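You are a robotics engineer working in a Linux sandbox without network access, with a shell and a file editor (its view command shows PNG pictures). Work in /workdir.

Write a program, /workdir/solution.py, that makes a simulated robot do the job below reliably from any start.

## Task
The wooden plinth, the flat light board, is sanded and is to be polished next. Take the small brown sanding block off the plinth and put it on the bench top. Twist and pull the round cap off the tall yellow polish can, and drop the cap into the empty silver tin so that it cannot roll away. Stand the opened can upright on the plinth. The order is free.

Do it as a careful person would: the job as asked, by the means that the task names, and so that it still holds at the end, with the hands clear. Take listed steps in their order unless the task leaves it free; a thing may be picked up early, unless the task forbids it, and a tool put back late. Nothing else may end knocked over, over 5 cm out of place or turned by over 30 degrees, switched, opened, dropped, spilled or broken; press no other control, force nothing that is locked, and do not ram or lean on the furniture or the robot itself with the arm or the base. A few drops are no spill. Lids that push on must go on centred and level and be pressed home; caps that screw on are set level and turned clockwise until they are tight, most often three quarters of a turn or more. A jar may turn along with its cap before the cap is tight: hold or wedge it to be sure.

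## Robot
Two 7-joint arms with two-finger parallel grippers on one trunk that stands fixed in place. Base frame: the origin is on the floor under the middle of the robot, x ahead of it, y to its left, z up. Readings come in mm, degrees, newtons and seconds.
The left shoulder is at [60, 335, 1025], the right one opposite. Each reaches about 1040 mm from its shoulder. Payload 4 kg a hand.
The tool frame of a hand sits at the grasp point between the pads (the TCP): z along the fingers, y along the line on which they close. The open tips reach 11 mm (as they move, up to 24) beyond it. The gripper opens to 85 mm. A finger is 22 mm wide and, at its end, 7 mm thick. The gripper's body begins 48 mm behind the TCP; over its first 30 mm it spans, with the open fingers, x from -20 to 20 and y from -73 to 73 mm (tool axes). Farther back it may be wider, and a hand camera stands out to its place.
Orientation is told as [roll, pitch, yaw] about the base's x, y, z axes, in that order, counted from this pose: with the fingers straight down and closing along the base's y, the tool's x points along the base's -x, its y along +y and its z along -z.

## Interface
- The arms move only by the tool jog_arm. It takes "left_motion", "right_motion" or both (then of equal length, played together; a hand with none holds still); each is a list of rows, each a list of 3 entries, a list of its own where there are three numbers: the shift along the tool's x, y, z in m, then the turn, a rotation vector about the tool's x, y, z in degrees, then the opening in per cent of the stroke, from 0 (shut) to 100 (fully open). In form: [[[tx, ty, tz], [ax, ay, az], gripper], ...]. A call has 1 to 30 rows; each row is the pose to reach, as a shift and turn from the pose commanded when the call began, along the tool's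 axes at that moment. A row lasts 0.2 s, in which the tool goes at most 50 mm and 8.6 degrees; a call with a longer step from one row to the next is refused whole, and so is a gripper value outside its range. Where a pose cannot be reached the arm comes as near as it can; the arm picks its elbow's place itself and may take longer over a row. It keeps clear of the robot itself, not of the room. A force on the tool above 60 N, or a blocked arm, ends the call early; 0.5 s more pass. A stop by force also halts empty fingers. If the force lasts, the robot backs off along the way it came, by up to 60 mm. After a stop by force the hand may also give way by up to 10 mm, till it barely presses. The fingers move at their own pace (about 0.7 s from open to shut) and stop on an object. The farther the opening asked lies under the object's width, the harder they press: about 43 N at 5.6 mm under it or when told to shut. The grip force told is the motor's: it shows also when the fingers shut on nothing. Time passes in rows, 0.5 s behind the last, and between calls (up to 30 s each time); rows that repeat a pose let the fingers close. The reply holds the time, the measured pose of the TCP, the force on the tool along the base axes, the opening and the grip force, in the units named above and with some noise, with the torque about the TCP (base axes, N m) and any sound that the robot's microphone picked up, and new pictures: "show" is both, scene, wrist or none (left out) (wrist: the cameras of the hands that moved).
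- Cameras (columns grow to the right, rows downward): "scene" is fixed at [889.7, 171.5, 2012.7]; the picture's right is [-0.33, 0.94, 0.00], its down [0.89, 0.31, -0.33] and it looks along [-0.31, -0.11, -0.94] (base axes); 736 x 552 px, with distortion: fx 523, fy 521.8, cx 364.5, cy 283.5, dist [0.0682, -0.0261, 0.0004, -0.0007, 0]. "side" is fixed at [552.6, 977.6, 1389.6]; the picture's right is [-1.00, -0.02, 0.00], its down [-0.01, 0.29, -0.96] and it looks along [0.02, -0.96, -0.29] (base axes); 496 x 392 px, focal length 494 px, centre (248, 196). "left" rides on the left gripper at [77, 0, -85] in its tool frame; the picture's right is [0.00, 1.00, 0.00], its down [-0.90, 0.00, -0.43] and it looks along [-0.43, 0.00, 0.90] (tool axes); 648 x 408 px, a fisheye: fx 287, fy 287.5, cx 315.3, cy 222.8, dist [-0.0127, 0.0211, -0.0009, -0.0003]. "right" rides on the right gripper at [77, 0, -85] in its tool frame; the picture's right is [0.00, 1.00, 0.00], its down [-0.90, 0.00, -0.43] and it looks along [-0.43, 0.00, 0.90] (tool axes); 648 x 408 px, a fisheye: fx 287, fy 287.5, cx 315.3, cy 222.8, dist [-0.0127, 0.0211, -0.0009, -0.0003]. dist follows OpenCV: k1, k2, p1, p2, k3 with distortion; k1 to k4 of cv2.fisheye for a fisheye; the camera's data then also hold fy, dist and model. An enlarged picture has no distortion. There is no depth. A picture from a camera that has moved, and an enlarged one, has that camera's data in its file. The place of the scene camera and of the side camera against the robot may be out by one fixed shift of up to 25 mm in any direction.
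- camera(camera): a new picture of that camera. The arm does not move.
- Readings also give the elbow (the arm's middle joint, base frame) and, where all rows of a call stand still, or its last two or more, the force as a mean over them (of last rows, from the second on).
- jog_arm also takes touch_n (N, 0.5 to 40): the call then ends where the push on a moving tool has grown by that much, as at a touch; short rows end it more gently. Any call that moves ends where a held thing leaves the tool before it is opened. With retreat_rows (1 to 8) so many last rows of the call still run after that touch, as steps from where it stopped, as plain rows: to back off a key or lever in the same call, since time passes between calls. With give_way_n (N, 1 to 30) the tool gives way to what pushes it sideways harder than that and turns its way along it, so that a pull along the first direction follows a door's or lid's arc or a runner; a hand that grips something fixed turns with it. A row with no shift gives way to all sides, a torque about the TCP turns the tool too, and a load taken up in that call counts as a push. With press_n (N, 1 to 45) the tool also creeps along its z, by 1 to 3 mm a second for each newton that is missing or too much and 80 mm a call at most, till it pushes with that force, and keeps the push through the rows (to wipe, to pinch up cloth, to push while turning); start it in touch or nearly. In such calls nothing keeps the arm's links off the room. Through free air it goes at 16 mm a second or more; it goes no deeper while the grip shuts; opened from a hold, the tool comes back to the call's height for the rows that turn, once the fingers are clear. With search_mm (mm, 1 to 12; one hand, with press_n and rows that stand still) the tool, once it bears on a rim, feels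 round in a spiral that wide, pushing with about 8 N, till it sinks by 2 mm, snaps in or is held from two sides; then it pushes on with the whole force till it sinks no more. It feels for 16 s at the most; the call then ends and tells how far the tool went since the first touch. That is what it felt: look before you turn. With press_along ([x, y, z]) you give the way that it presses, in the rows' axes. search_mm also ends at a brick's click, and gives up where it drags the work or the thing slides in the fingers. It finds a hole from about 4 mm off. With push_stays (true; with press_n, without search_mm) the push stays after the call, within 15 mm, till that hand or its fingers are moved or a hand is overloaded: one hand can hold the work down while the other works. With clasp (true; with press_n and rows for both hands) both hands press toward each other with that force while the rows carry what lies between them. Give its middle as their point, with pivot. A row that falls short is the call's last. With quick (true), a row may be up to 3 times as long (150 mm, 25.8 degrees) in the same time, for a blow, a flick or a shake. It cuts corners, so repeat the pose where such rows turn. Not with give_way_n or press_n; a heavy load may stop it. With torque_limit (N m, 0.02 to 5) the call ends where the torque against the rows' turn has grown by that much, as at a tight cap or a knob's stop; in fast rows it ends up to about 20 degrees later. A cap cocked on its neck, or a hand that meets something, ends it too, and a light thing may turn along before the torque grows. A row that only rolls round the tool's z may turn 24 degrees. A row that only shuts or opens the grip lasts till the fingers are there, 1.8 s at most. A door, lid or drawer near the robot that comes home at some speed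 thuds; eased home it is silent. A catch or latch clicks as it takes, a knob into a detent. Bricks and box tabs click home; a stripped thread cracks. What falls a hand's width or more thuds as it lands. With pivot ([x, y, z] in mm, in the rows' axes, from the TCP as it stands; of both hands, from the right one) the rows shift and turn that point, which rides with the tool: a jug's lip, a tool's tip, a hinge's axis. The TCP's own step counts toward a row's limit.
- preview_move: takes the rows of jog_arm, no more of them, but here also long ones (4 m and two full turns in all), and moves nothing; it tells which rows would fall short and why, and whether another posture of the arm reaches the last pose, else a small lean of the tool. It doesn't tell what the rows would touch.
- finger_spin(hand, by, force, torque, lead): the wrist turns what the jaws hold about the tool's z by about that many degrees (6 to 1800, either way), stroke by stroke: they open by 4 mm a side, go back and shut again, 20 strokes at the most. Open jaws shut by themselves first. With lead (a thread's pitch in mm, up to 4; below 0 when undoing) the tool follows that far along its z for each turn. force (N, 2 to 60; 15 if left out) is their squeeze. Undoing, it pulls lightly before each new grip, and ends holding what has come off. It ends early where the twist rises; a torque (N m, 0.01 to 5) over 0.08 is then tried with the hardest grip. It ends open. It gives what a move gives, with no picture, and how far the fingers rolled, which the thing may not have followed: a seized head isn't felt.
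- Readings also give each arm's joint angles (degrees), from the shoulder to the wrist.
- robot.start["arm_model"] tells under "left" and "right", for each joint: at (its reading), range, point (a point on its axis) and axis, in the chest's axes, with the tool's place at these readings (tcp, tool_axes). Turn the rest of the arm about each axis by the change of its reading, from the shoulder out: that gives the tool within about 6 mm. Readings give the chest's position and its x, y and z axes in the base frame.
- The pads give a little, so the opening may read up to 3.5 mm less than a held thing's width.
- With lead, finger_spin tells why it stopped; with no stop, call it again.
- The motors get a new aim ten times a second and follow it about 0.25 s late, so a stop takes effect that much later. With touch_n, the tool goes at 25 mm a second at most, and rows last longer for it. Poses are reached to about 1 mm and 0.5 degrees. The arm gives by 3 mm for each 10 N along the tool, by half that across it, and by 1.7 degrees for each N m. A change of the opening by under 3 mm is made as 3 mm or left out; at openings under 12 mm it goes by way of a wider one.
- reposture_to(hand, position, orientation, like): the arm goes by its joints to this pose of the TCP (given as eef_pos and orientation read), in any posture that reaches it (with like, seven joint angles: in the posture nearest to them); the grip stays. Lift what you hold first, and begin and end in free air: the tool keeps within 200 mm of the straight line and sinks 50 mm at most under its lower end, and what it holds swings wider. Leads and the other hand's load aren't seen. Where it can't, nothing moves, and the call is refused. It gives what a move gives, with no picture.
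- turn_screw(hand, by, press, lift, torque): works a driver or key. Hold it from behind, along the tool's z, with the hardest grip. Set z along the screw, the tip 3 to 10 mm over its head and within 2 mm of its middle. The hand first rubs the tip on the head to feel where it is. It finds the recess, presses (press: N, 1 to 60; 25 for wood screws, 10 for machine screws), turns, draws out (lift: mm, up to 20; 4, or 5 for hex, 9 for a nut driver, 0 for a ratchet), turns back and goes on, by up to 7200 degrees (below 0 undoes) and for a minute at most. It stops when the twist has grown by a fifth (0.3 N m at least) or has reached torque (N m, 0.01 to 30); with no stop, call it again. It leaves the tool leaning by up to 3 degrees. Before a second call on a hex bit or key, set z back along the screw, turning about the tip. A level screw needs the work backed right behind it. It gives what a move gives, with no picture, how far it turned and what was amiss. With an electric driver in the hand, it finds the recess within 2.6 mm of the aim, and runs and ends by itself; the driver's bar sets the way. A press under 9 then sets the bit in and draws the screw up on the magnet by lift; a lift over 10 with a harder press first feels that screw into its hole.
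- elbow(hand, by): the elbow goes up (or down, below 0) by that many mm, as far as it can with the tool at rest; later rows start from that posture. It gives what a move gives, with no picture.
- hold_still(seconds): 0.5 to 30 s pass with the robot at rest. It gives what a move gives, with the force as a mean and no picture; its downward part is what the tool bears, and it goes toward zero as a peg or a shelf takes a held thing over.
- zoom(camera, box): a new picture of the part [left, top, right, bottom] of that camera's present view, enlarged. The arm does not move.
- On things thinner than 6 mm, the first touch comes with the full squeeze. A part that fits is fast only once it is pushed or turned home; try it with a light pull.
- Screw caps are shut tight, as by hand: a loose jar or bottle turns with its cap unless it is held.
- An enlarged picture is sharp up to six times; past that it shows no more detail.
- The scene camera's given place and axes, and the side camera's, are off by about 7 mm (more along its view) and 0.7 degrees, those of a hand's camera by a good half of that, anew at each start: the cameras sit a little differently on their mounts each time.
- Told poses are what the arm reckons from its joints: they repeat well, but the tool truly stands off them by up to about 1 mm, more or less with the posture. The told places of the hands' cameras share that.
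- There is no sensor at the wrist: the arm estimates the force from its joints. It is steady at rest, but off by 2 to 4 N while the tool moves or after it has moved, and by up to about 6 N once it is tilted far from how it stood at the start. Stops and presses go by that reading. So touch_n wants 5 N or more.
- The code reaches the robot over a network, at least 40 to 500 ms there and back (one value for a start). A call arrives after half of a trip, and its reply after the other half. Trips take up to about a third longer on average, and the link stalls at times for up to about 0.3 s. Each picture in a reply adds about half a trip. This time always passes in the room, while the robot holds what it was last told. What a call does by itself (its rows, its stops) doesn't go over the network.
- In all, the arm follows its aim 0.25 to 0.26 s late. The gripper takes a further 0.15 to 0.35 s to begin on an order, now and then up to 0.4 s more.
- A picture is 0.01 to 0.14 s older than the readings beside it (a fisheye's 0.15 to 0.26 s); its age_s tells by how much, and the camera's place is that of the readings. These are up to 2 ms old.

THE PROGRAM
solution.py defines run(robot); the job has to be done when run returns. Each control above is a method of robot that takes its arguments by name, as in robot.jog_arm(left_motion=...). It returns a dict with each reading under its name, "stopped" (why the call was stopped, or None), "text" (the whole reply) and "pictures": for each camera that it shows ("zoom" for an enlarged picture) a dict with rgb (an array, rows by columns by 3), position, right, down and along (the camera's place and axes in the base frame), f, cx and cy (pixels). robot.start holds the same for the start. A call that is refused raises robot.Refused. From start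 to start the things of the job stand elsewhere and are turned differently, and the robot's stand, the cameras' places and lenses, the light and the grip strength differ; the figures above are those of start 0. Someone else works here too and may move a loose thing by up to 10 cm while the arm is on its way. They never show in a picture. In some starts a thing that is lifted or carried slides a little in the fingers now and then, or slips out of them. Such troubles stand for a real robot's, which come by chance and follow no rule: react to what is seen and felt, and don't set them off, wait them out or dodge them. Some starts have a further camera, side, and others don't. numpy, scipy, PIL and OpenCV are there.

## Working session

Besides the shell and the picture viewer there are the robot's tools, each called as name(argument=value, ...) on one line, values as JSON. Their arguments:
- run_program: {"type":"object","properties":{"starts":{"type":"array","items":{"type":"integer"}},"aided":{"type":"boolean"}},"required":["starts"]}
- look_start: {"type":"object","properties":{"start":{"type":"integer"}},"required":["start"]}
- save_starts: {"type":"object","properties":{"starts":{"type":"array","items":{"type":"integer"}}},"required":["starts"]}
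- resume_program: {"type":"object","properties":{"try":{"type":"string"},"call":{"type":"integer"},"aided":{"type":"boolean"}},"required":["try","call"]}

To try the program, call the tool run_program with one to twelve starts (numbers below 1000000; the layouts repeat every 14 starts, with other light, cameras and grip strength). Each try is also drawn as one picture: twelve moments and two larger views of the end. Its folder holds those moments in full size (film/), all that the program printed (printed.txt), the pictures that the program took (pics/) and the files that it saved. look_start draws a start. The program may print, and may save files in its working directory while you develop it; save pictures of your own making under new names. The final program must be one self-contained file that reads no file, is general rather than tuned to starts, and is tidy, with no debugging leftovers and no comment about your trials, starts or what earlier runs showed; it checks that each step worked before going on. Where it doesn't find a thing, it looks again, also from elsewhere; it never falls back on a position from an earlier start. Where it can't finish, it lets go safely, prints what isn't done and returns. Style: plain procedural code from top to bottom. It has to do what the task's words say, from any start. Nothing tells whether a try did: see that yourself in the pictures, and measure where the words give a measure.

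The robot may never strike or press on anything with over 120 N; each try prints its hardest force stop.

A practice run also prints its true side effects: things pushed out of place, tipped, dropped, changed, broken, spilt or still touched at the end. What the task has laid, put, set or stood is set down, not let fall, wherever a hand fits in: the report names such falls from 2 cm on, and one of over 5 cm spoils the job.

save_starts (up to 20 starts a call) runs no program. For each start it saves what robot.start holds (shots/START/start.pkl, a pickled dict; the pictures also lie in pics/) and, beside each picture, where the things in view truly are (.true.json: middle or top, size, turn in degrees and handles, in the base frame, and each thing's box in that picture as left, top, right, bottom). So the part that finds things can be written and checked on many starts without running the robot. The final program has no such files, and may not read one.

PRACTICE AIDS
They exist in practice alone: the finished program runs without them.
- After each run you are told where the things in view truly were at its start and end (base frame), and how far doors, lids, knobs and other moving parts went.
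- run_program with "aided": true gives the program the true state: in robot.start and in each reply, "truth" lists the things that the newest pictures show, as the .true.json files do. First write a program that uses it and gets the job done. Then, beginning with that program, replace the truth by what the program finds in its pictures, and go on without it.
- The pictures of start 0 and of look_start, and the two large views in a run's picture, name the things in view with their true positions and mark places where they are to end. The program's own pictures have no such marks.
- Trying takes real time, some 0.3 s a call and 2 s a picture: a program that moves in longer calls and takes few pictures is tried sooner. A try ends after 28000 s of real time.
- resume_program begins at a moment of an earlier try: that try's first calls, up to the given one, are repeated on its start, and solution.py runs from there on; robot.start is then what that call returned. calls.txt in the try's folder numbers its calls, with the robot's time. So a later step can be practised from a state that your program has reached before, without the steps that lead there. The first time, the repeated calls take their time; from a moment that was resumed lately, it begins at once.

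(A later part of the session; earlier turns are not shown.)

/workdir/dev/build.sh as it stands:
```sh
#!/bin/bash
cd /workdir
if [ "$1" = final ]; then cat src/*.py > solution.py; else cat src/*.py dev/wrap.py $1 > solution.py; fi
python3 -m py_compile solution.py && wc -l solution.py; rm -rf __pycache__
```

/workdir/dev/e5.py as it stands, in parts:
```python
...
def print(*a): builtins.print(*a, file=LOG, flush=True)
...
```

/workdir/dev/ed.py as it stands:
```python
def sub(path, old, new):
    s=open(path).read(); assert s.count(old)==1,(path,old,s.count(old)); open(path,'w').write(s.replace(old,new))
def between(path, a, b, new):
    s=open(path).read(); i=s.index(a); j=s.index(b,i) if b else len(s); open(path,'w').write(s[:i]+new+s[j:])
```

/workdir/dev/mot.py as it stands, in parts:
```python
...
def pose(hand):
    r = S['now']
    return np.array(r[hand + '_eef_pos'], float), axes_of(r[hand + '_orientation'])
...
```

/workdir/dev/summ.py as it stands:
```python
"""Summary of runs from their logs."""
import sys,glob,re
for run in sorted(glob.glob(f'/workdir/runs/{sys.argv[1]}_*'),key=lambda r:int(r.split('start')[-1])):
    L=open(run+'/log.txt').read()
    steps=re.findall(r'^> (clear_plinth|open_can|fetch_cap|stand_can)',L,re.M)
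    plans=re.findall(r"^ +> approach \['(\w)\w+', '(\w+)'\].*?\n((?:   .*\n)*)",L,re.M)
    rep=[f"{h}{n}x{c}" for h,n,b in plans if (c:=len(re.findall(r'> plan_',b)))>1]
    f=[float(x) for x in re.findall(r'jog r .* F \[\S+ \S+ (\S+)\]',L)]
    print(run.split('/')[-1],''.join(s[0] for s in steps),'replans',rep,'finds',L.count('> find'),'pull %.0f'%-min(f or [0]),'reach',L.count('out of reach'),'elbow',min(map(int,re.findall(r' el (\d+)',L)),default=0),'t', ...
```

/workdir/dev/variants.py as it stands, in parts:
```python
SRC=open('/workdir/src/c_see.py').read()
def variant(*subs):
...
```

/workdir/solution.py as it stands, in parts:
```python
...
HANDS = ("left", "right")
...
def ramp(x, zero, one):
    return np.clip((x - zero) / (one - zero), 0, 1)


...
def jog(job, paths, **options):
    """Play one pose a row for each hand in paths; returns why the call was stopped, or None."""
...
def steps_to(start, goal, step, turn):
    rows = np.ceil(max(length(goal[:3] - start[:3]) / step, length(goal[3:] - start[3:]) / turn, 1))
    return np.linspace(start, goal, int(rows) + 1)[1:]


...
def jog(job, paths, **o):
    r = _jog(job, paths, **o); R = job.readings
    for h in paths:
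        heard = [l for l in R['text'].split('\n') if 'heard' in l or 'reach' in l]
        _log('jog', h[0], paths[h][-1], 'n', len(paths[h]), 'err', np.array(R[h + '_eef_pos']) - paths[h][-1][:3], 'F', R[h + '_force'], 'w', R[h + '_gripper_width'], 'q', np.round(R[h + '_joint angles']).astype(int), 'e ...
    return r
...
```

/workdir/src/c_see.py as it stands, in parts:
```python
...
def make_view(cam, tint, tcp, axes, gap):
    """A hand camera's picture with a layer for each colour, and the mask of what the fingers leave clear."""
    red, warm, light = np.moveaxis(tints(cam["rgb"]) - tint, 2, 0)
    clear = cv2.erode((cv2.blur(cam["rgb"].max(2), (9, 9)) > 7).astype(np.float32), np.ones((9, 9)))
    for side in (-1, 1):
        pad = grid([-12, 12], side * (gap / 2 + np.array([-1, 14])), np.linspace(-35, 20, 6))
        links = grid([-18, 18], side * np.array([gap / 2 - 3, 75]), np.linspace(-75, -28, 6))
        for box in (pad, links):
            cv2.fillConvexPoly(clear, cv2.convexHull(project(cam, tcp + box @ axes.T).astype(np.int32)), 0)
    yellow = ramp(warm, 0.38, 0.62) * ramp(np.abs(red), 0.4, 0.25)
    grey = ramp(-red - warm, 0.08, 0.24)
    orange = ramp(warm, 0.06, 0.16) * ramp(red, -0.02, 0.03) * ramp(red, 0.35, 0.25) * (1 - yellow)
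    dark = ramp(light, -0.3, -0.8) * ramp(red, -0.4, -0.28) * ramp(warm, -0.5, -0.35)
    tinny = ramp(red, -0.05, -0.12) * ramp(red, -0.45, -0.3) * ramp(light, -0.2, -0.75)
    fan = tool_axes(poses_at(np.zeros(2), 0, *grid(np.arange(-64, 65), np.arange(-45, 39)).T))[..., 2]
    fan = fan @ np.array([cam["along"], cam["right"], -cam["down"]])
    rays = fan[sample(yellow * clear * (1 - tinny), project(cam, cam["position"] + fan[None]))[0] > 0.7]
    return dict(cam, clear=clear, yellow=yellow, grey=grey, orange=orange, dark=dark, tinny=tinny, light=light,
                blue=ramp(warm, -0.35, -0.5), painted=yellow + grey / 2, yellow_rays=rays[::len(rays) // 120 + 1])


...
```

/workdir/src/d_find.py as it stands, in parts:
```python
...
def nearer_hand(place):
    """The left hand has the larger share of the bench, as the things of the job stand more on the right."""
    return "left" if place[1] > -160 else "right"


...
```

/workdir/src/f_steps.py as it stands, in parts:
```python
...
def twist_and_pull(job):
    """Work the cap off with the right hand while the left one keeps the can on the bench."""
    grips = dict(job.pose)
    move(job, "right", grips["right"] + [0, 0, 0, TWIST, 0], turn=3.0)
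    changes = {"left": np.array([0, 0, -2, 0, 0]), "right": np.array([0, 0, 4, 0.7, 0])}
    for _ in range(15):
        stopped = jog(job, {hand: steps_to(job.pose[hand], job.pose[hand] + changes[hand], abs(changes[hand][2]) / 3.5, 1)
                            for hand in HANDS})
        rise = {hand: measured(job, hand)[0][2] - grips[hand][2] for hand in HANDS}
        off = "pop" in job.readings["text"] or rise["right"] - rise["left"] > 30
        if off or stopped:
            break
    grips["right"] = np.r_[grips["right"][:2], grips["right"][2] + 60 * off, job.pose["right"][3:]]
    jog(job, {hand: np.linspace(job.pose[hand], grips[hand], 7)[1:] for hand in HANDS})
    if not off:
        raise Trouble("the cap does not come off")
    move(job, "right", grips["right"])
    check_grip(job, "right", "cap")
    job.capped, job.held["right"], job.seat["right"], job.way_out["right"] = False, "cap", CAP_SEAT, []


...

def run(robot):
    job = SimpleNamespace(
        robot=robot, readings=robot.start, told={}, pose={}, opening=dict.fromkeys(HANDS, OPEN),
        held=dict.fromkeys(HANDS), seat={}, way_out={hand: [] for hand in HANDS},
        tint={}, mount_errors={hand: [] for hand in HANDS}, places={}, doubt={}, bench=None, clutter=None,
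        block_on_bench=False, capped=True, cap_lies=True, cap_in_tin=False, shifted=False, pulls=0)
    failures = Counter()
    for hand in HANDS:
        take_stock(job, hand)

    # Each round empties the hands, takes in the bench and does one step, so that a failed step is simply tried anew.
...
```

run_program(starts=[100,101,102,103,104,105,106,107,108,109,110,111], aided=true)

```text
start 100: the program ran to its end; ended at 315 s after 231 calls; force stops 0; side effects: none; picture: runs/014_start100/film.png
truly, at the start (base frame, mm): small sanding block middle [820.0, -6.0, 920.0], turned 180.0 degrees; side bench top top [838.0, -320.0, 880.0], turned -90.0 degrees; furniture polish can middle [835.0, -230.0, 977.0], turned -74.0 degrees; lid middle [835.0, -230.0, 1070.0], turned -74.0 degrees; quench tin middle [636.0, -491.0, 937.0], turned 14.0 degrees; wooden plinth middle [820.0, -6.0, 892.0], turned 180.0 degrees; vice jaw middle [533.0, 420.0, 950.0], slid to -0.0 (shut 0.0, open 80.0); vice screw bar middle [458.0, 420.0, 926.0], turned to -0.0 degrees (shut 0.0, open 200.0)
truly, at the end (base frame, mm): small sanding block middle [713.0, 154.0, 895.0], turned 180.0 degrees; side bench top top [838.0, -320.0, 880.0], turned -90.0 degrees; furniture polish can middle [820.0, -6.0, 1002.0], turned -32.0 degrees; lid middle [631.0, -493.0, 910.0], turned -33.0 degrees; quench tin middle [636.0, -491.0, 937.0], turned 14.0 degrees; wooden plinth middle [820.0, -6.0, 892.0], turned 180.0 degrees; vice jaw middle [533.0, 420.0, 950.0], slid to -0.0 (shut 0.0, open 80.0); vice screw bar middle [458.0, 420.0, 926.0], turned to -0.0 degrees (shut 0.0, open 200.0)
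truly, parts that move: vice jaw slides from 0 (shut) to 80 (open) mm: -0 at the start, -0 to -0 on the way, -0 at the end; vice screw bar turns from 0 (shut) to 200 (open) degrees: -0 at the start, -0 to -0 on the way, -0 at the end; bench grinder switch turns from -7 (shut) to 7 (open) degrees: -7 at the start, -7 to -7 on the way, -7 at the end; bench grinder wheels turns from 0 (shut) to 180 (open) degrees: 0 at the start, 0 to 0 on the way, 0 at the end
stand_can: the can has slid in the fingers
Done: the block is on the bench top
Done: the cap is off the can
Done: the cap is in the tin
Done: the can stands on the plinth

start 101: the program ran to its end; ended at 222 s after 158 calls; force stops 0; side effects: none; picture: runs/014_start101/film.png
truly, at the start (base frame, mm): small sanding block middle [820.0, -52.0, 920.0], turned 180.0 degrees; side bench top top [838.0, -320.0, 880.0], turned -90.0 degrees; furniture polish can middle [613.0, -252.0, 977.0], turned 75.0 degrees; lid middle [613.0, -252.0, 1070.0], turned 75.0 degrees; quench tin middle [711.0, -404.0, 937.0], turned 51.0 degrees; wooden plinth middle [820.0, -52.0, 892.0], turned 180.0 degrees; vice jaw middle [533.0, 420.0, 950.0], slid to -0.0 (shut 0.0, open 80.0)
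truly, at the end (base frame, mm): small sanding block middle [727.0, 120.0, 895.0], turned -179.0 degrees; side bench top top [838.0, -320.0, 880.0], turned -90.0 degrees; furniture polish can middle [812.0, -53.0, 1002.0], turned 104.0 degrees; lid middle [712.0, -393.0, 910.0], turned 156.0 degrees; quench tin middle [711.0, -404.0, 937.0], turned 51.0 degrees; wooden plinth middle [820.0, -52.0, 892.0], turned 180.0 degrees; vice jaw middle [533.0, 420.0, 950.0], slid to -0.0 (shut 0.0, open 80.0); vice screw bar middle [458.0, 420.0, 926.0], turned to -0.0 degrees (shut 0.0, open 200.0)
truly, parts that move: vice jaw slides from 0 (shut) to 80 (open) mm: -0 at the start, -0 to -0 on the way, -0 at the end; vice screw bar turns from 0 (shut) to 200 (open) degrees: -0 at the start, -0 to -0 on the way, -0 at the end; bench grinder switch turns from -7 (shut) to 7 (open) degrees: -7 at the start, -7 to -7 on the way, -7 at the end; bench grinder wheels turns from 0 (shut) to 180 (open) degrees: 0 at the start, 0 to 0 on the way, 0 at the end
Done: the block is on the bench top
Done: the cap is off the can
Done: the cap is in the tin
Done: the can stands on the plinth

start 102: the program ran to its end; ended at 309 s after 198 calls; force stops 0; side effects: none; picture: runs/014_start102/film.png
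truly, at the start (base frame, mm): small sanding block middle [770.0, 214.0, 920.0], turned 180.0 degrees; side bench top top [788.0, -320.0, 880.0], turned -90.0 degrees; furniture polish can middle [742.0, 56.0, 977.0], turned 13.0 degrees; lid middle [742.0, 56.0, 1070.0], turned 13.0 degrees; quench tin middle [617.0, -252.0, 937.0], turned 53.0 degrees; wooden plinth middle [770.0, 214.0, 892.0], turned 180.0 degrees; vice screw bar middle [408.0, 420.0, 926.0], turned to -0.0 degrees (shut 0.0, open 200.0); vice jaw middle [483.0, 420.0, 950.0], slid to -0.0 (shut 0.0, open 80.0)
truly, at the end (base frame, mm): small sanding block middle [559.0, 186.0, 895.0], turned 132.0 degrees; side bench top top [788.0, -320.0, 880.0], turned -90.0 degrees; furniture polish can middle [773.0, 218.0, 1002.0], turned 28.0 degrees; lid middle [632.0, -247.0, 910.0], turned 17.0 degrees; quench tin middle [617.0, -252.0, 937.0], turned 53.0 degrees; wooden plinth middle [770.0, 214.0, 892.0], turned 180.0 degrees; vice jaw middle [483.0, 420.0, 950.0], slid to -0.0 (shut 0.0, open 80.0); vice screw bar middle [408.0, 420.0, 926.0], turned to -0.0 degrees (shut 0.0, open 200.0); water jug middle [628.0, -446.0, 985.0], turned -150.0 degrees
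truly, parts that move: vice screw bar turns from 0 (shut) to 200 (open) degrees: -0 at the start, -0 to -0 on the way, -0 at the end; vice jaw slides from 0 (shut) to 80 (open) mm: -0 at the start, -0 to -0 on the way, -0 at the end
Done: the block is on the bench top
Done: the cap is off the can
Done: the cap is in the tin
Done: the can stands on the plinth

start 103: the program ran to its end; ended at 264 s after 157 calls; force stops 0; side effects: none; picture: runs/014_start103/film.png
truly, at the start (base frame, mm): small sanding block middle [870.0, -34.0, 920.0], turned -180.0 degrees; side bench top top [888.0, -320.0, 880.0], turned -90.0 degrees; furniture polish can middle [609.0, -110.0, 977.0], turned 13.0 degrees; lid middle [609.0, -110.0, 1070.0], turned 13.0 degrees; quench tin middle [669.0, -494.0, 937.0], turned 62.0 degrees; wooden plinth middle [870.0, -34.0, 892.0], turned -180.0 degrees; vice jaw middle [583.0, 420.0, 950.0], slid to -0.0 (shut 0.0, open 80.0); vice screw bar middle [508.0, 420.0, 926.0], turned to -0.0 degrees (shut 0.0, open 200.0)
truly, at the end (base frame, mm): small sanding block middle [906.0, -220.0, 895.0], turned -179.0 degrees; side bench top top [888.0, -320.0, 880.0], turned -90.0 degrees; furniture polish can middle [866.0, -33.0, 1002.0], turned 41.0 degrees; lid middle [673.0, -495.0, 910.0], turned 42.0 degrees; quench tin middle [669.0, -494.0, 937.0], turned 62.0 degrees; wooden plinth middle [870.0, -34.0, 892.0], turned -180.0 degrees; vice screw bar middle [508.0, 420.0, 926.0], turned to -0.0 degrees (shut 0.0, open 200.0); vice jaw middle [583.0, 420.0, 950.0], slid to -0.0 (shut 0.0, open 80.0)
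truly, parts that move: vice jaw slides from 0 (shut) to 80 (open) mm: -0 at the start, -0 to -0 on the way, -0 at the end; vice screw bar turns from 0 (shut) to 200 (open) degrees: -0 at the start, -0 to -0 on the way, -0 at the end; bench grinder switch turns from -7 (shut) to 7 (open) degrees: -7 at the start, -7 to -7 on the way, -7 at the end; bench grinder wheels turns from 0 (shut) to 180 (open) degrees: 0 at the start, 0 to 0 on the way, 0 at the end; left side bench drawer slides from 0 (shut) to 385 (open) mm: 0 at the start, 0 to 0 on the way, 0 at the end
Done: the block is on the bench top
Done: the cap is off the can
Done: the cap is in the tin
Done: the can stands on the plinth

start 104: the program ran to its end; ended at 321 s after 218 calls; force stops 0; side effects: none; picture: runs/014_start104/film.png
truly, at the start (base frame, mm): small sanding block middle [820.0, 105.0, 920.0], turned -180.0 degrees; side bench top top [838.0, -370.0, 880.0], turned -90.0 degrees; furniture polish can middle [659.0, -48.0, 977.0], turned -173.0 degrees; lid middle [659.0, -48.0, 1070.0], turned -173.0 degrees; quench tin middle [771.0, -171.0, 937.0], turned -11.0 degrees; wooden plinth middle [820.0, 105.0, 892.0], turned -180.0 degrees; vice screw bar middle [458.0, 370.0, 926.0], turned to -0.0 degrees (shut 0.0, open 200.0); vice jaw middle [533.0, 370.0, 950.0], slid to -0.0 (shut 0.0, open 80.0)
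truly, at the end (base frame, mm): small sanding block middle [813.0, 233.0, 895.0], turned -155.0 degrees; side bench top top [838.0, -370.0, 880.0], turned -90.0 degrees; furniture polish can middle [827.0, 106.0, 1002.0], turned -151.0 degrees; lid middle [770.0, -187.0, 910.0], turned -120.0 degrees; quench tin middle [771.0, -171.0, 937.0], turned -11.0 degrees; wooden plinth middle [820.0, 105.0, 892.0], turned 180.0 degrees; vice jaw middle [533.0, 370.0, 950.0], slid to -0.0 (shut 0.0, open 80.0); vice screw bar middle [458.0, 370.0, 926.0], turned to -0.0 degrees (shut 0.0, open 200.0)
truly, parts that move: vice screw bar turns from 0 (shut) to 200 (open) degrees: -0 at the start, -0 to -0 on the way, -0 at the end; vice jaw slides from 0 (shut) to 80 (open) mm: -0 at the start, -0 to -0 on the way, -0 at the end
stand_can: the can has slid in the fingers
Done: the block is on the bench top
Done: the cap is off the can
Done: the cap is in the tin
Done: the can stands on the plinth

start 105: the program ran to its end; ended at 222 s after 173 calls; force stops 0; side effects: none; picture: runs/014_start105/film.png
truly, at the start (base frame, mm): small sanding block middle [820.0, 202.0, 920.0], turned 180.0 degrees; side bench top top [838.0, -370.0, 880.0], turned -90.0 degrees; furniture polish can middle [659.0, -119.0, 977.0], turned 110.0 degrees; lid middle [659.0, -119.0, 1070.0], turned 110.0 degrees; quench tin middle [661.0, -267.0, 937.0], turned 36.0 degrees; wooden plinth middle [820.0, 202.0, 892.0], turned 180.0 degrees; vice screw bar middle [458.0, 370.0, 926.0], turned to -0.0 degrees (shut 0.0, open 200.0); vice jaw middle [533.0, 370.0, 950.0], slid to -0.0 (shut 0.0, open 80.0)
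truly, at the end (base frame, mm): small sanding block middle [828.0, 51.0, 895.0], turned 156.0 degrees; side bench top top [838.0, -370.0, 880.0], turned -90.0 degrees; furniture polish can middle [820.0, 198.0, 1002.0], turned 168.0 degrees; lid middle [660.0, -269.0, 910.0], turned 145.0 degrees; quench tin middle [662.0, -267.0, 937.0], turned 36.0 degrees; wooden plinth middle [820.0, 202.0, 892.0], turned 180.0 degrees; vice jaw middle [533.0, 370.0, 950.0], slid to -0.0 (shut 0.0, open 80.0); vice screw bar middle [458.0, 370.0, 926.0], turned to -0.0 degrees (shut 0.0, open 200.0); water jug middle [678.0, -458.0, 985.0], turned -150.0 degrees
truly, parts that move: vice screw bar turns from 0 (shut) to 200 (open) degrees: -0 at the start, -0 to -0 on the way, -0 at the end; vice jaw slides from 0 (shut) to 80 (open) mm: -0 at the start, -0 to -0 on the way, -0 at the end
Done: the block is on the bench top
Done: the cap is off the can
Done: the cap is in the tin
Done: the can stands on the plinth

start 106: the program ran to its end; ended at 212 s after 160 calls; force stops 0; side effects: none; picture: runs/014_start106/film.png
truly, at the start (base frame, mm): small sanding block middle [878.0, 50.0, 920.0], turned 180.0 degrees; side bench top top [838.0, -370.0, 880.0], turned -90.0 degrees; furniture polish can middle [645.0, -86.0, 977.0], turned -96.0 degrees; lid middle [645.0, -86.0, 1070.0], turned -96.0 degrees; quench tin middle [811.0, -336.0, 937.0], turned 128.0 degrees; wooden plinth middle [878.0, 50.0, 892.0], turned 180.0 degrees; vice screw bar middle [458.0, 370.0, 926.0], turned to -0.0 degrees (shut 0.0, open 200.0); vice jaw middle [533.0, 370.0, 950.0], slid to -0.0 (shut 0.0, open 80.0)
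truly, at the end (base frame, mm): small sanding block middle [859.0, 229.0, 895.0], turned -180.0 degrees; side bench top top [838.0, -370.0, 880.0], turned -90.0 degrees; furniture polish can middle [875.0, 48.0, 1002.0], turned -70.0 degrees; lid middle [813.0, -327.0, 910.0], turned -57.0 degrees; quench tin middle [811.0, -336.0, 937.0], turned 128.0 degrees; wooden plinth middle [878.0, 50.0, 892.0], turned 180.0 degrees; vice jaw middle [533.0, 370.0, 950.0], slid to -0.0 (shut 0.0, open 80.0); vice screw bar middle [458.0, 370.0, 926.0], turned to -0.0 degrees (shut 0.0, open 200.0)
truly, parts that move: vice screw bar turns from 0 (shut) to 200 (open) degrees: -0 at the start, -0 to -0 on the way, -0 at the end; vice jaw slides from 0 (shut) to 80 (open) mm: -0 at the start, -0 to -0 on the way, -0 at the end; left side bench drawer slides from 0 (shut) to 385 (open) mm: 0 at the start, 0 to 0 on the way, 0 at the end; bench grinder wheels turns from 0 (shut) to 180 (open) degrees: 0 at the start, 0 to 0 on the way, 0 at the end; bench grinder switch turns from -7 (shut) to 7 (open) degrees: -7 at the start, -7 to -7 on the way, -7 at the end; right side bench drawer slides from 0 (shut) to 385 (open) mm: 0 at the start, 0 to 0 on the way, 0 at the end
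Done: the block is on the bench top
Done: the cap is off the can
Done: the cap is in the tin
Done: the can stands on the plinth

start 107: the program ran to its end; ended at 201 s after 156 calls; force stops 0; side effects: none; picture: runs/014_start107/film.png
truly, at the start (base frame, mm): small sanding block middle [770.0, 48.0, 920.0], turned 180.0 degrees; side bench top top [788.0, -320.0, 880.0], turned -90.0 degrees; furniture polish can middle [692.0, -214.0, 977.0], turned -130.0 degrees; lid middle [692.0, -214.0, 1070.0], turned -130.0 degrees; quench tin middle [722.0, -365.0, 937.0], turned -153.0 degrees; wooden plinth middle [770.0, 48.0, 892.0], turned 180.0 degrees
truly, at the end (base frame, mm): small sanding block middle [858.0, 220.0, 895.0], turned -178.0 degrees; side bench top top [788.0, -320.0, 880.0], turned -90.0 degrees; furniture polish can middle [765.0, 49.0, 1002.0], turned -101.0 degrees; lid middle [724.0, -356.0, 910.0], turned -81.0 degrees; quench tin middle [722.0, -365.0, 937.0], turned -153.0 degrees; wooden plinth middle [770.0, 48.0, 892.0], turned 180.0 degrees; vice jaw middle [483.0, 420.0, 950.0], slid to -0.0 (shut 0.0, open 80.0); vice screw bar middle [408.0, 420.0, 926.0], turned to -0.0 degrees (shut 0.0, open 200.0)
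truly, parts that move: vice jaw slides from 0 (shut) to 80 (open) mm: -0 at the start, -0 to -0 on the way, -0 at the end; vice screw bar turns from 0 (shut) to 200 (open) degrees: -0 at the start, -0 to -0 on the way, -0 at the end; bench grinder switch turns from -7 (shut) to 7 (open) degrees: -7 at the start, -7 to -7 on the way, -7 at the end; bench grinder wheels turns from 0 (shut) to 180 (open) degrees: 0 at the start, 0 to 0 on the way, 0 at the end
Done: the block is on the bench top
Done: the cap is off the can
Done: the cap is in the tin
Done: the can stands on the plinth

start 108: the program ran to its end; ended at 266 s after 187 calls; force stops 0; side effects: none; picture: runs/014_start108/film.png
truly, at the start (base frame, mm): small sanding block middle [820.0, 2.0, 920.0], turned 180.0 degrees; side bench top top [838.0, -370.0, 880.0], turned -90.0 degrees; furniture polish can middle [755.0, -160.0, 977.0], turned -115.0 degrees; lid middle [755.0, -160.0, 1070.0], turned -115.0 degrees; quench tin middle [783.0, -271.0, 937.0], turned -173.0 degrees; wooden plinth middle [820.0, 2.0, 892.0], turned 180.0 degrees; vice jaw middle [533.0, 370.0, 950.0], slid to -0.0 (shut 0.0, open 80.0); vice screw bar middle [458.0, 370.0, 926.0], turned to -0.0 degrees (shut 0.0, open 200.0)
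truly, at the end (base frame, mm): small sanding block middle [902.0, 180.0, 895.0], turned -180.0 degrees; side bench top top [838.0, -370.0, 880.0], turned -90.0 degrees; furniture polish can middle [820.0, 3.0, 1002.0], turned -90.0 degrees; lid middle [783.0, -280.0, 910.0], turned -65.0 degrees; quench tin middle [783.0, -271.0, 937.0], turned -173.0 degrees; wooden plinth middle [820.0, 2.0, 892.0], turned 180.0 degrees; vice jaw middle [533.0, 370.0, 950.0], slid to -0.0 (shut 0.0, open 80.0); vice screw bar middle [458.0, 370.0, 926.0], turned to -0.0 degrees (shut 0.0, open 200.0)
truly, parts that move: vice jaw slides from 0 (shut) to 80 (open) mm: -0 at the start, -0 to -0 on the way, -0 at the end; vice screw bar turns from 0 (shut) to 200 (open) degrees: -0 at the start, -0 to -0 on the way, -0 at the end; bench grinder switch turns from -7 (shut) to 7 (open) degrees: -7 at the start, -7 to -7 on the way, -7 at the end
Done: the block is on the bench top
Done: the cap is off the can
Done: the cap is in the tin
Done: the can stands on the plinth

start 109: the program ran to its end; ended at 290 s after 206 calls; force stops 0; side effects: none; picture: runs/014_start109/film.png
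truly, at the start (base frame, mm): small sanding block middle [820.0, 232.0, 920.0], turned 180.0 degrees; side bench top top [838.0, -320.0, 880.0], turned -90.0 degrees; furniture polish can middle [855.0, -40.0, 977.0], turned 120.0 degrees; lid middle [855.0, -40.0, 1070.0], turned 120.0 degrees; quench tin middle [685.0, -173.0, 937.0], turned -34.0 degrees; wooden plinth middle [820.0, 232.0, 892.0], turned 180.0 degrees; vice screw bar middle [458.0, 420.0, 926.0], turned to -0.0 degrees (shut 0.0, open 200.0); vice jaw middle [533.0, 420.0, 950.0], slid to -0.0 (shut 0.0, open 80.0)
truly, at the end (base frame, mm): small sanding block middle [753.0, 70.0, 895.0], turned -179.0 degrees; side bench top top [838.0, -320.0, 880.0], turned -90.0 degrees; furniture polish can middle [826.0, 234.0, 1002.0], turned 131.0 degrees; lid middle [693.0, -158.0, 910.0], turned 105.0 degrees; quench tin middle [685.0, -173.0, 937.0], turned -34.0 degrees; wooden plinth middle [820.0, 232.0, 892.0], turned 180.0 degrees; vice jaw middle [533.0, 420.0, 950.0], slid to -0.0 (shut 0.0, open 80.0); vice screw bar middle [458.0, 420.0, 926.0], turned to -0.0 degrees (shut 0.0, open 200.0); water jug middle [678.0, -428.0, 985.0], turned -150.0 degrees
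truly, parts that move: vice screw bar turns from 0 (shut) to 200 (open) degrees: -0 at the start, -0 to -0 on the way, -0 at the end; vice jaw slides from 0 (shut) to 80 (open) mm: -0 at the start, -0 to -0 on the way, -0 at the end
Done: the block is on the bench top
Done: the cap is off the can
Done: the cap is in the tin
Done: the can stands on the plinth

start 110: the program ran to its end; ended at 286 s after 214 calls; force stops 0; side effects: none; picture: runs/014_start110/film.png
truly, at the start (base frame, mm): small sanding block middle [870.0, 212.0, 920.0], turned 180.0 degrees; side bench top top [888.0, -320.0, 880.0], turned -90.0 degrees; furniture polish can middle [667.0, -19.0, 977.0], turned -54.0 degrees; lid middle [667.0, -19.0, 1070.0], turned -54.0 degrees; quench tin middle [930.0, -274.0, 937.0], turned 111.0 degrees; wooden plinth middle [870.0, 212.0, 892.0], turned 180.0 degrees; vice screw bar middle [508.0, 420.0, 926.0], turned to -0.0 degrees (shut 0.0, open 200.0); vice jaw middle [583.0, 420.0, 950.0], slid to -0.0 (shut 0.0, open 80.0)
truly, at the end (base frame, mm): small sanding block middle [876.0, 60.0, 895.0], turned 156.0 degrees; side bench top top [888.0, -320.0, 880.0], turned -90.0 degrees; furniture polish can middle [872.0, 209.0, 1002.0], turned -10.0 degrees; lid middle [947.0, -278.0, 910.0], turned -15.0 degrees; quench tin middle [930.0, -274.0, 937.0], turned 111.0 degrees; wooden plinth middle [870.0, 212.0, 892.0], turned 180.0 degrees; vice screw bar middle [508.0, 420.0, 926.0], turned to -0.0 degrees (shut 0.0, open 200.0); vice jaw middle [583.0, 420.0, 950.0], slid to -0.0 (shut 0.0, open 80.0)
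truly, parts that move: vice screw bar turns from 0 (shut) to 200 (open) degrees: -0 at the start, -0 to -0 on the way, -0 at the end; vice jaw slides from 0 (shut) to 80 (open) mm: -0 at the start, -0 to -0 on the way, -0 at the end; bench grinder wheels turns from 0 (shut) to 180 (open) degrees: 0 at the start, 0 to 0 on the way, 0 at the end; bench grinder switch turns from -7 (shut) to 7 (open) degrees: -7 at the start, -7 to -7 on the way, -7 at the end
Done: the block is on the bench top
Done: the cap is off the can
Done: the cap is in the tin
Done: the can stands on the plinth

start 111: the program ran to its end; ended at 285 s after 185 calls; force stops 0; side effects: none; picture: runs/014_start111/film.png
truly, at the start (base frame, mm): small sanding block middle [785.0, 50.0, 920.0], turned -180.0 degrees; side bench top top [838.0, -370.0, 880.0], turned -90.0 degrees; furniture polish can middle [756.0, -323.0, 977.0], turned 92.0 degrees; lid middle [756.0, -323.0, 1070.0], turned 92.0 degrees; quench tin middle [622.0, -244.0, 937.0], turned 108.0 degrees; wooden plinth middle [785.0, 50.0, 892.0], turned -180.0 degrees; vice jaw middle [533.0, 370.0, 950.0], slid to -0.0 (shut 0.0, open 80.0); vice screw bar middle [458.0, 370.0, 926.0], turned to -0.0 degrees (shut 0.0, open 200.0)
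truly, at the end (base frame, mm): small sanding block middle [858.0, 214.0, 895.0], turned -180.0 degrees; side bench top top [838.0, -370.0, 880.0], turned -90.0 degrees; furniture polish can middle [782.0, 48.0, 1002.0], turned 167.0 degrees; lid middle [636.0, -244.0, 910.0], turned 178.0 degrees; quench tin middle [622.0, -244.0, 937.0], turned 108.0 degrees; wooden plinth middle [785.0, 50.0, 892.0], turned 180.0 degrees; vice jaw middle [533.0, 370.0, 950.0], slid to -0.0 (shut 0.0, open 80.0); vice screw bar middle [458.0, 370.0, 926.0], turned to -0.0 degrees (shut 0.0, open 200.0)
truly, parts that move: vice jaw slides from 0 (shut) to 80 (open) mm: -0 at the start, -0 to -0 on the way, -0 at the end; vice screw bar turns from 0 (shut) to 200 (open) degrees: -0 at the start, -0 to -0 on the way, -0 at the end; bench grinder switch turns from -7 (shut) to 7 (open) degrees: -7 at the start, -7 to -7 on the way, -7 at the end; bench grinder wheels turns from 0 (shut) to 180 (open) degrees: 0 at the start, 0 to 0 on the way, 0 at the end
Done: the block is on the bench top
Done: the cap is off the can
Done: the cap is in the tin
Done: the can stands on the plinth
```

```bash
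cd /workdir; python3 dev/summ.py 014; for s in 100 104; do grep -B60 "has slid" runs/014_start$s/log.txt | grep "in hand" | tail -3; done; grep -h -A2 "> cap_seen_in_tin" runs/014*/log.txt | grep -v "^--" | grep -v "> cap_seen" | paste - - | awk '{$1=$1};1' | cut -c1-120
```

```text
014_start100 cooss replans ['lblockx3', 'lcanx2'] finds 2 pull 7 reach 0 elbow 1184 t 315.0 | Trouble('the can has slid in the fingers')
014_start101 cos replans [] finds 2 pull 15 reach 0 elbow 1246 t 222.0 | 
014_start102 coos replans ['lcanx2', 'lcanx2'] finds 2 pull 17 reach 0 elbow 1306 t 308.3 | 
014_start103 cos replans [] finds 2 pull 9 reach 0 elbow 1241 t 263.1 | 
014_start104 cooss replans [] finds 2 pull 17 reach 0 elbow 1281 t 320.4 | Trouble('the can has slid in the fingers')
014_start105 cos replans [] finds 2 pull 13 reach 0 elbow 1259 t 222.1 | 
014_start106 cos replans ['rtinx2'] finds 2 pull 13 reach 0 elbow 1236 t 211.5 | 
014_start107 cos replans [] finds 2 pull 13 reach 0 elbow 1272 t 200.4 | 
014_start108 coos replans ['lcanx2'] finds 2 pull 10 reach 0 elbow 1234 t 266.1 | 
014_start109 coos replans [] finds 2 pull 13 reach 0 elbow 1233 t 289.3 | 
014_start110 coos replans [] finds 2 pull 18 reach 0 elbow 1235 t 285.5 | 
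014_start111 coos replans [] finds 2 pull 14 reach 0 elbow 1210 t 284.7 | 
  . v77 in hand [74.8  0.9] q 0.70 (70, 0)
  . v79 in hand [74.5  0.8] q 0.70 (70, 0)
  . v81 in hand [108.9  -2.9] q 0.58 (115, 0)
  . v66 in hand [70.6 -2.6] q 0.62 (70, 0)
  . v67 in hand [102.9  -0.7] q 0.46 (103, 0)
. v63r tin [ 637.6 -490.4 0. ] q 0.89 err [1.6 0.6 0. ] = True
. v41r tin [ 710.7 -406.6 0. ] q 0.74 err [-0.3 -2.6 0. ] = True
. v55r tin [ 617.8 -252.8 0. ] q 0.81 err [ 0.8 -0.8 0. ] = True
. v41r tin [ 670.6 -494.3 0. ] q 0.66 err [ 1.6 -0.3 0. ] = True
. v53r tin [ 771.8 -171.4 0. ] q 0.83 err [ 0.8 -0.4 0. ] = True
. v41r tin [ 663.9 -269.1 0. ] q 0.94 err [ 1.9 -2.1 0. ] = True
. v43r tin [ 811.6 -337.2 0. ] q 0.78 err [ 0.6 -1.2 0. ] = True
. v41r tin [ 722.7 -365.5 0. ] q 0.92 err [ 0.7 -0.5 0. ] = True
. v55r tin [ 783.8 -272.1 0. ] q 0.93 err [ 0.8 -1.1 0. ] = True
. v53r tin [ 686.7 -177.4 0. ] q 0.80 err [ 1.7 -4.4 0. ] = True
. v53r tin [ 931.1 -275.5 0. ] q 0.54 err [ 1.1 -1.5 0. ] = True
. v53r tin [ 622.6 -244.6 0. ] q 0.65 err [ 0.6 -0.6 0. ] = True
```

View /workdir/runs/014_start102/film.png

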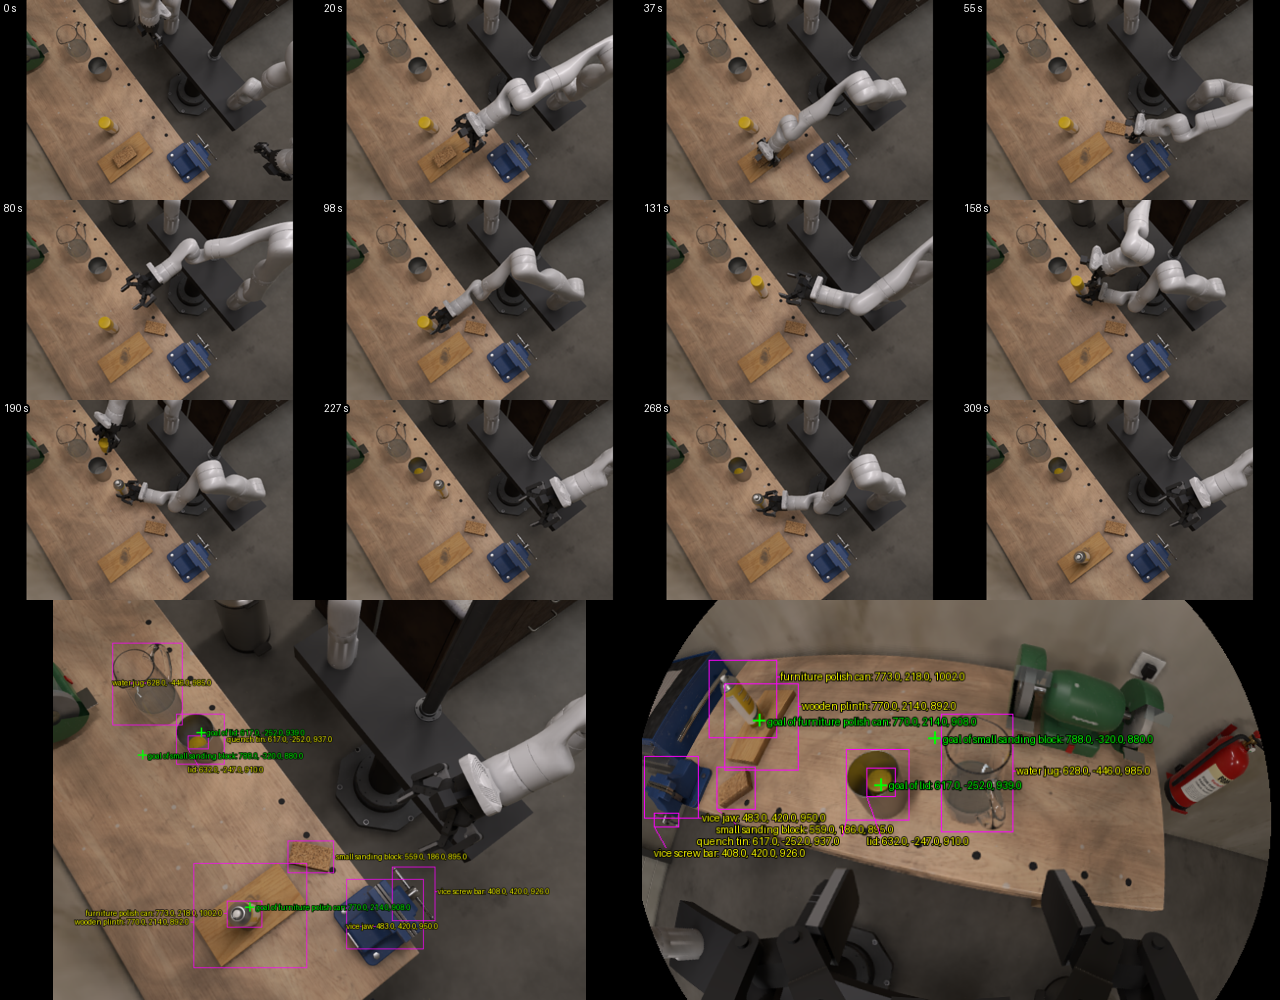

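```bash
cd /workdir; dev/build.sh final; awk 'length>120{print FILENAME": "FNR": "length}' src/*.py; python3 -m pyflakes solution.py 2>&1 | head -3; python3 - <<'EOF'
import ast,re,collections
s=open('solution.py').read(); t=ast.parse(s)
loads=collections.Counter(n.id for n in ast.walk(t) if isinstance(n,ast.Name) and isinstance(n.ctx,ast.Load))
for n in t.body:
    names=[n.name] if isinstance(n,(ast.FunctionDef,ast.ClassDef)) else [x.id for tg in n.targets for x in ast.walk(tg) if isinstance(x,ast.Name)] if isinstance(n,ast.Assign) else [a.asname or a.name for a in n.names] if isinstance(n,(ast.Import,ast.ImportFrom)) else []
    for k in names:
        if not loads[k]: print('unused',k)
    if isinstance(n,ast.FunctionDef):
        l={x.id for x in ast.walk(n) if isinstance(x,ast.Name) and isinstance(x.ctx,ast.Load)}
        st={x.id for x in ast.walk(n) if isinstance(x,ast.Name) and isinstance(x.ctx,ast.Store)}|{a.arg for a in n.args.args}
        if st-l-{'_'}: print(n.name,'unused local',st-l-{'_'})
print(collections.Counter(re.findall(r'job\.(\w+)',s)))
for k in ('clear','yellow','grey','orange','dark','tinny','light','blue','painted','yellow_rays','speckle'): print(k,len(re.findall(r'"%s"|\b%s='%(k,k),s)),end='; ')
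EOF
grep -n "#" solution.py | grep -v "# ---"
```

```text
1124 solution.py
src/f_steps.py: 91: 122
python3.13: No module named pyflakes
Counter({'pose': 49, 'places': 45, 'held': 15, 'seat': 9, 'capped': 9, 'readings': 8, 'cap_in_tin': 7, 'way_out': 6, 'doubt': 5, 'bench': 5, 'pulls': 5, 'robot': 4, 'block_on_bench': 4, 'cap_lies': 3, 'told': 3, 'opening': 3, 'tint': 3, 'shifted': 3, 'clutter': 2, 'mount_errors': 1})
clear 9; yellow 7; grey 3; orange 3; dark 4; tinny 2; light 2; blue 2; painted 4; yellow_rays 2; speckle 2; 16:# The things of the job.
24:# The robot. HAND_BALLS cover an open hand and its wrist: x, y, z in tool axes, and a radius.
38:# How the job is done.
39:BLOCK_SEAT, LOW_SEAT, HIGH_SEAT, CAP_SEAT = 23.0, 70.0, 150.0, 28.0  # the TCP above a held thing's foot
337:# An outline is a set of points on a thing's silhouette, each with a direction that leads out of it.
638:    front = max(rises[-1:].tolist() + [rows[0]]) + 1  # the top is brighter than the apron under its edge
1101:    # Each round empties the hands, takes in the bench and does one step, so that a failed step is simply tried anew.
```

```bash
cd /workdir; for r in 009 010 011 012 013 014; do python3 dev/summ.py $r | grep -o "pull [0-9]*" | cut -d' ' -f2 | tr '\n' ' '; done; echo; grep -l "does not come off" runs/*/printed.txt; grep -A22 "> twist_and_pull" runs/014_start110/log.txt | cut -c1-200
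```

```text
10 7 0 14 12 8 12 15 14 0 14 16 10 11 15 0 19 14 16 12 17 17 9 15 10 14 15 10 16 18 17 12 17 12 12 8 13 17 18 12 14 15 14 18 14 12 7 15 17 9 17 13 13 13 10 13 18 14 
  > twist_and_pull [] t 146.5
    jog r [ 647.2 -244.9 1072.   -10.9   55. ] n 16 err [-0.1  2.2  1.7] F [-1.2, 1.9, 1.8] w 56.0 q [  8  18 -11  90  28  43 -45] el 1424 t 150.3 
    jog l [ 648.6 -240.9  948.   -44.1   15. ] n 4 err [-0.5 -2.4  2.3] F [-2.6, -3.9, -0.7] w 56.0 q [ 44  52   0  91   0 -38   0] el 1282 t 151.7 
    jog r [ 647.2 -244.9 1076.   -10.2   55. ] n 4 err [ 0.   2.2 -2.3] F [-0.2, 1.5, -2.6] w 56.0 q [  8  18 -11  90  28  43 -44] el 1424 t 151.7 
    jog l [ 648.6 -240.9  946.   -44.1   15. ] n 4 err [-1.  -3.2  5. ] F [-3.1, -4.7, 1.0] w 56.0 q [ 44  52   0  90   0 -38   0] el 1282 t 153.1 
    jog r [ 647.2 -244.9 1080.    -9.5   55. ] n 4 err [ 0.   1.3 -5.8] F [-0.3, 2.1, -6.9] w 56.0 q [  7  18 -12  90  27  43 -42] el 1424 t 153.1 
    jog l [ 648.6 -240.9  944.   -44.1   15. ] n 4 err [-0.6 -3.3  9. ] F [-3.3, -4.4, 3.5] w 56.0 q [ 44  52   0  91   0 -38   0] el 1283 t 154.5 
    jog r [ 647.2 -244.9 1084.    -8.8   55. ] n 4 err [-0.2  1.8 -8.3] F [-0.2, 2.1, -9.6] w 56.0 q [  6  18 -12  90  27  42 -41] el 1425 t 154.5 
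    jog l [ 648.6 -240.9  942.   -44.1   15. ] n 4 err [-0.6 -3.8 11.9] F [-3.8, -5.5, 6.4] w 56.0 q [ 44  52   0  90   0 -38   0] el 1282 t 155.9 
    jog r [ 647.2 -244.9 1088.    -8.1   55. ] n 4 err [ -0.7   1.4 -10.8] F [0.6, 2.0, -12.0] w 56.0 q [  6  18 -12  90  26  42 -40] el 1425 t 155.9 
    jog l [ 648.6 -240.9  940.   -44.1   15. ] n 4 err [-0.3 -4.4 15.7] F [-5.1, -4.4, 8.3] w 56.0 q [ 44  52   0  90   0 -38   0] el 1282 t 157.3 
    jog r [ 647.2 -244.9 1092.    -7.4   55. ] n 4 err [ -0.6   0.8 -13.3] F [0.9, 1.7, -15.3] w 56.0 q [  6  18 -13  89  26  43 -39] el 1425 t 157.3 
    jog l [ 648.6 -240.9  938.   -44.1   15. ] n 4 err [-0.1 -5.  18.9] F [-5.0, -3.4, 11.5] w 56.0 q [ 44  52   0  90   0 -39   1] el 1282 t 158.7 
    jog r [ 647.2 -244.9 1096.    -6.7   55. ] n 4 err [ -0.7   0.7 -16.1] F [1.7, 0.6, -18.5] w 56.0 q [  5  18 -13  90  25  43 -37] el 1426 t 158.7 
    jog l [ 648.6 -240.9  936.   -44.1   15. ] n 4 err [ 0.9 -2.1 12.9] F [-2.2, -1.9, 7.8] w 56.0 q [ 44  53   0  90   0 -39   0] el 1279 t 160.1  heard: pop
    jog r [ 647.2 -244.9 1100.    -6.    55. ] n 4 err [ 0.  -0.5  0.9] F [-0.7, -1.9, 0.1] w 56.0 q [  4  17 -14  87  23  45 -34] el 1428 t 160.1  heard: pop
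    jog l [ 648.6 -240.9  950.   -44.1   15. ] n 6 err [-2.1 -1.8 -0.9] F [-0.6, -0.5, -5.3] w 56.0 q [ 44  52  -1  91   0 -38   0] el 1282 t 162.6 
    jog r [ 647.2 -244.9 1132.    -6.    55. ] n 6 err [ 0.  -0.5  0.5] F [-1.4, -1.5, -1.8] w 56.0 q [  3  16 -15  82  22  50 -31] el 1429 t 162.6 
    jog r [ 647.2 -244.9 1132.    -6.    55. ] n 2 err [ 0.1 -0.5  0.6] F [-1.4, -1.1, -1.9] w 56.0 q [  3  16 -15  82  22  50 -31] el 1429 t 163.6 
  > drop_cap ['right'] t 163.6
    > approach ['right', 'tin'] t 163.6
      > plan_tin ['right', 'tin'] t 163.6
        = [ 935.6 -280.8 1052.    -6.5   40. ]
```

```bash
cd /workdir; python3 - <<'EOF'
import sys; sys.path.insert(0,'dev')
from ed import *
sub('src/f_steps.py','''        stopped = jog(job, {hand: steps_to(job.pose[hand], job.pose[hand] + changes[hand], abs(changes[hand][2]) / 3.5, 1)
                            for hand in HANDS})
''','''        stopped = jog(job, {hand: job.pose[hand] + np.linspace(0, changes[hand], 5)[1:] for hand in HANDS})
''')
sub('src/d_find.py','''    """The left hand has the larger share of the bench, as the things of the job stand more on the right."""''','''    """The hand whose share of the bench a place lies in."""''')
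sub('src/f_steps.py','''def run(robot):
    job = SimpleNamespace(''','''def run(robot):
    # All that the program knows: the hands, the things' places and how far the job has got.
    job = SimpleNamespace(''')
sub('src/c_see.py','''    dark = ramp(light, -0.3, -0.8) * ramp(red, -0.4, -0.28) * ramp(warm, -0.5, -0.35)
    tinny = ramp(red, -0.05, -0.12) * ramp(red, -0.45, -0.3) * ramp(light, -0.2, -0.75)
''','''    dark = ramp(light, -0.3, -0.8) * ramp(red, -0.4, -0.28) * ramp(warm, -0.5, -0.35)  # the tin's mouth
    tinny = ramp(red, -0.05, -0.12) * ramp(red, -0.45, -0.3) * ramp(light, -0.2, -0.75)  # its wall, mirroring the bench
''')
EOF
dev/build.sh final; awk 'length>120{print FILENAME": "FNR": "length}' solution.py; grep -n "open(\|pickle\|truth\|_log" solution.py; python3 -c "
import numpy as np; print(np.linspace(0,np.array([0,0,4,0.7,0]),5)[1:])"; cp solution.py dev/final_v1.py
```

```text
1124 solution.py
[[0.    0.    1.    0.175 0.   ]
 [0.    0.    2.    0.35  0.   ]
 [0.    0.    3.    0.525 0.   ]
 [0.    0.    4.    0.7   0.   ]]
```

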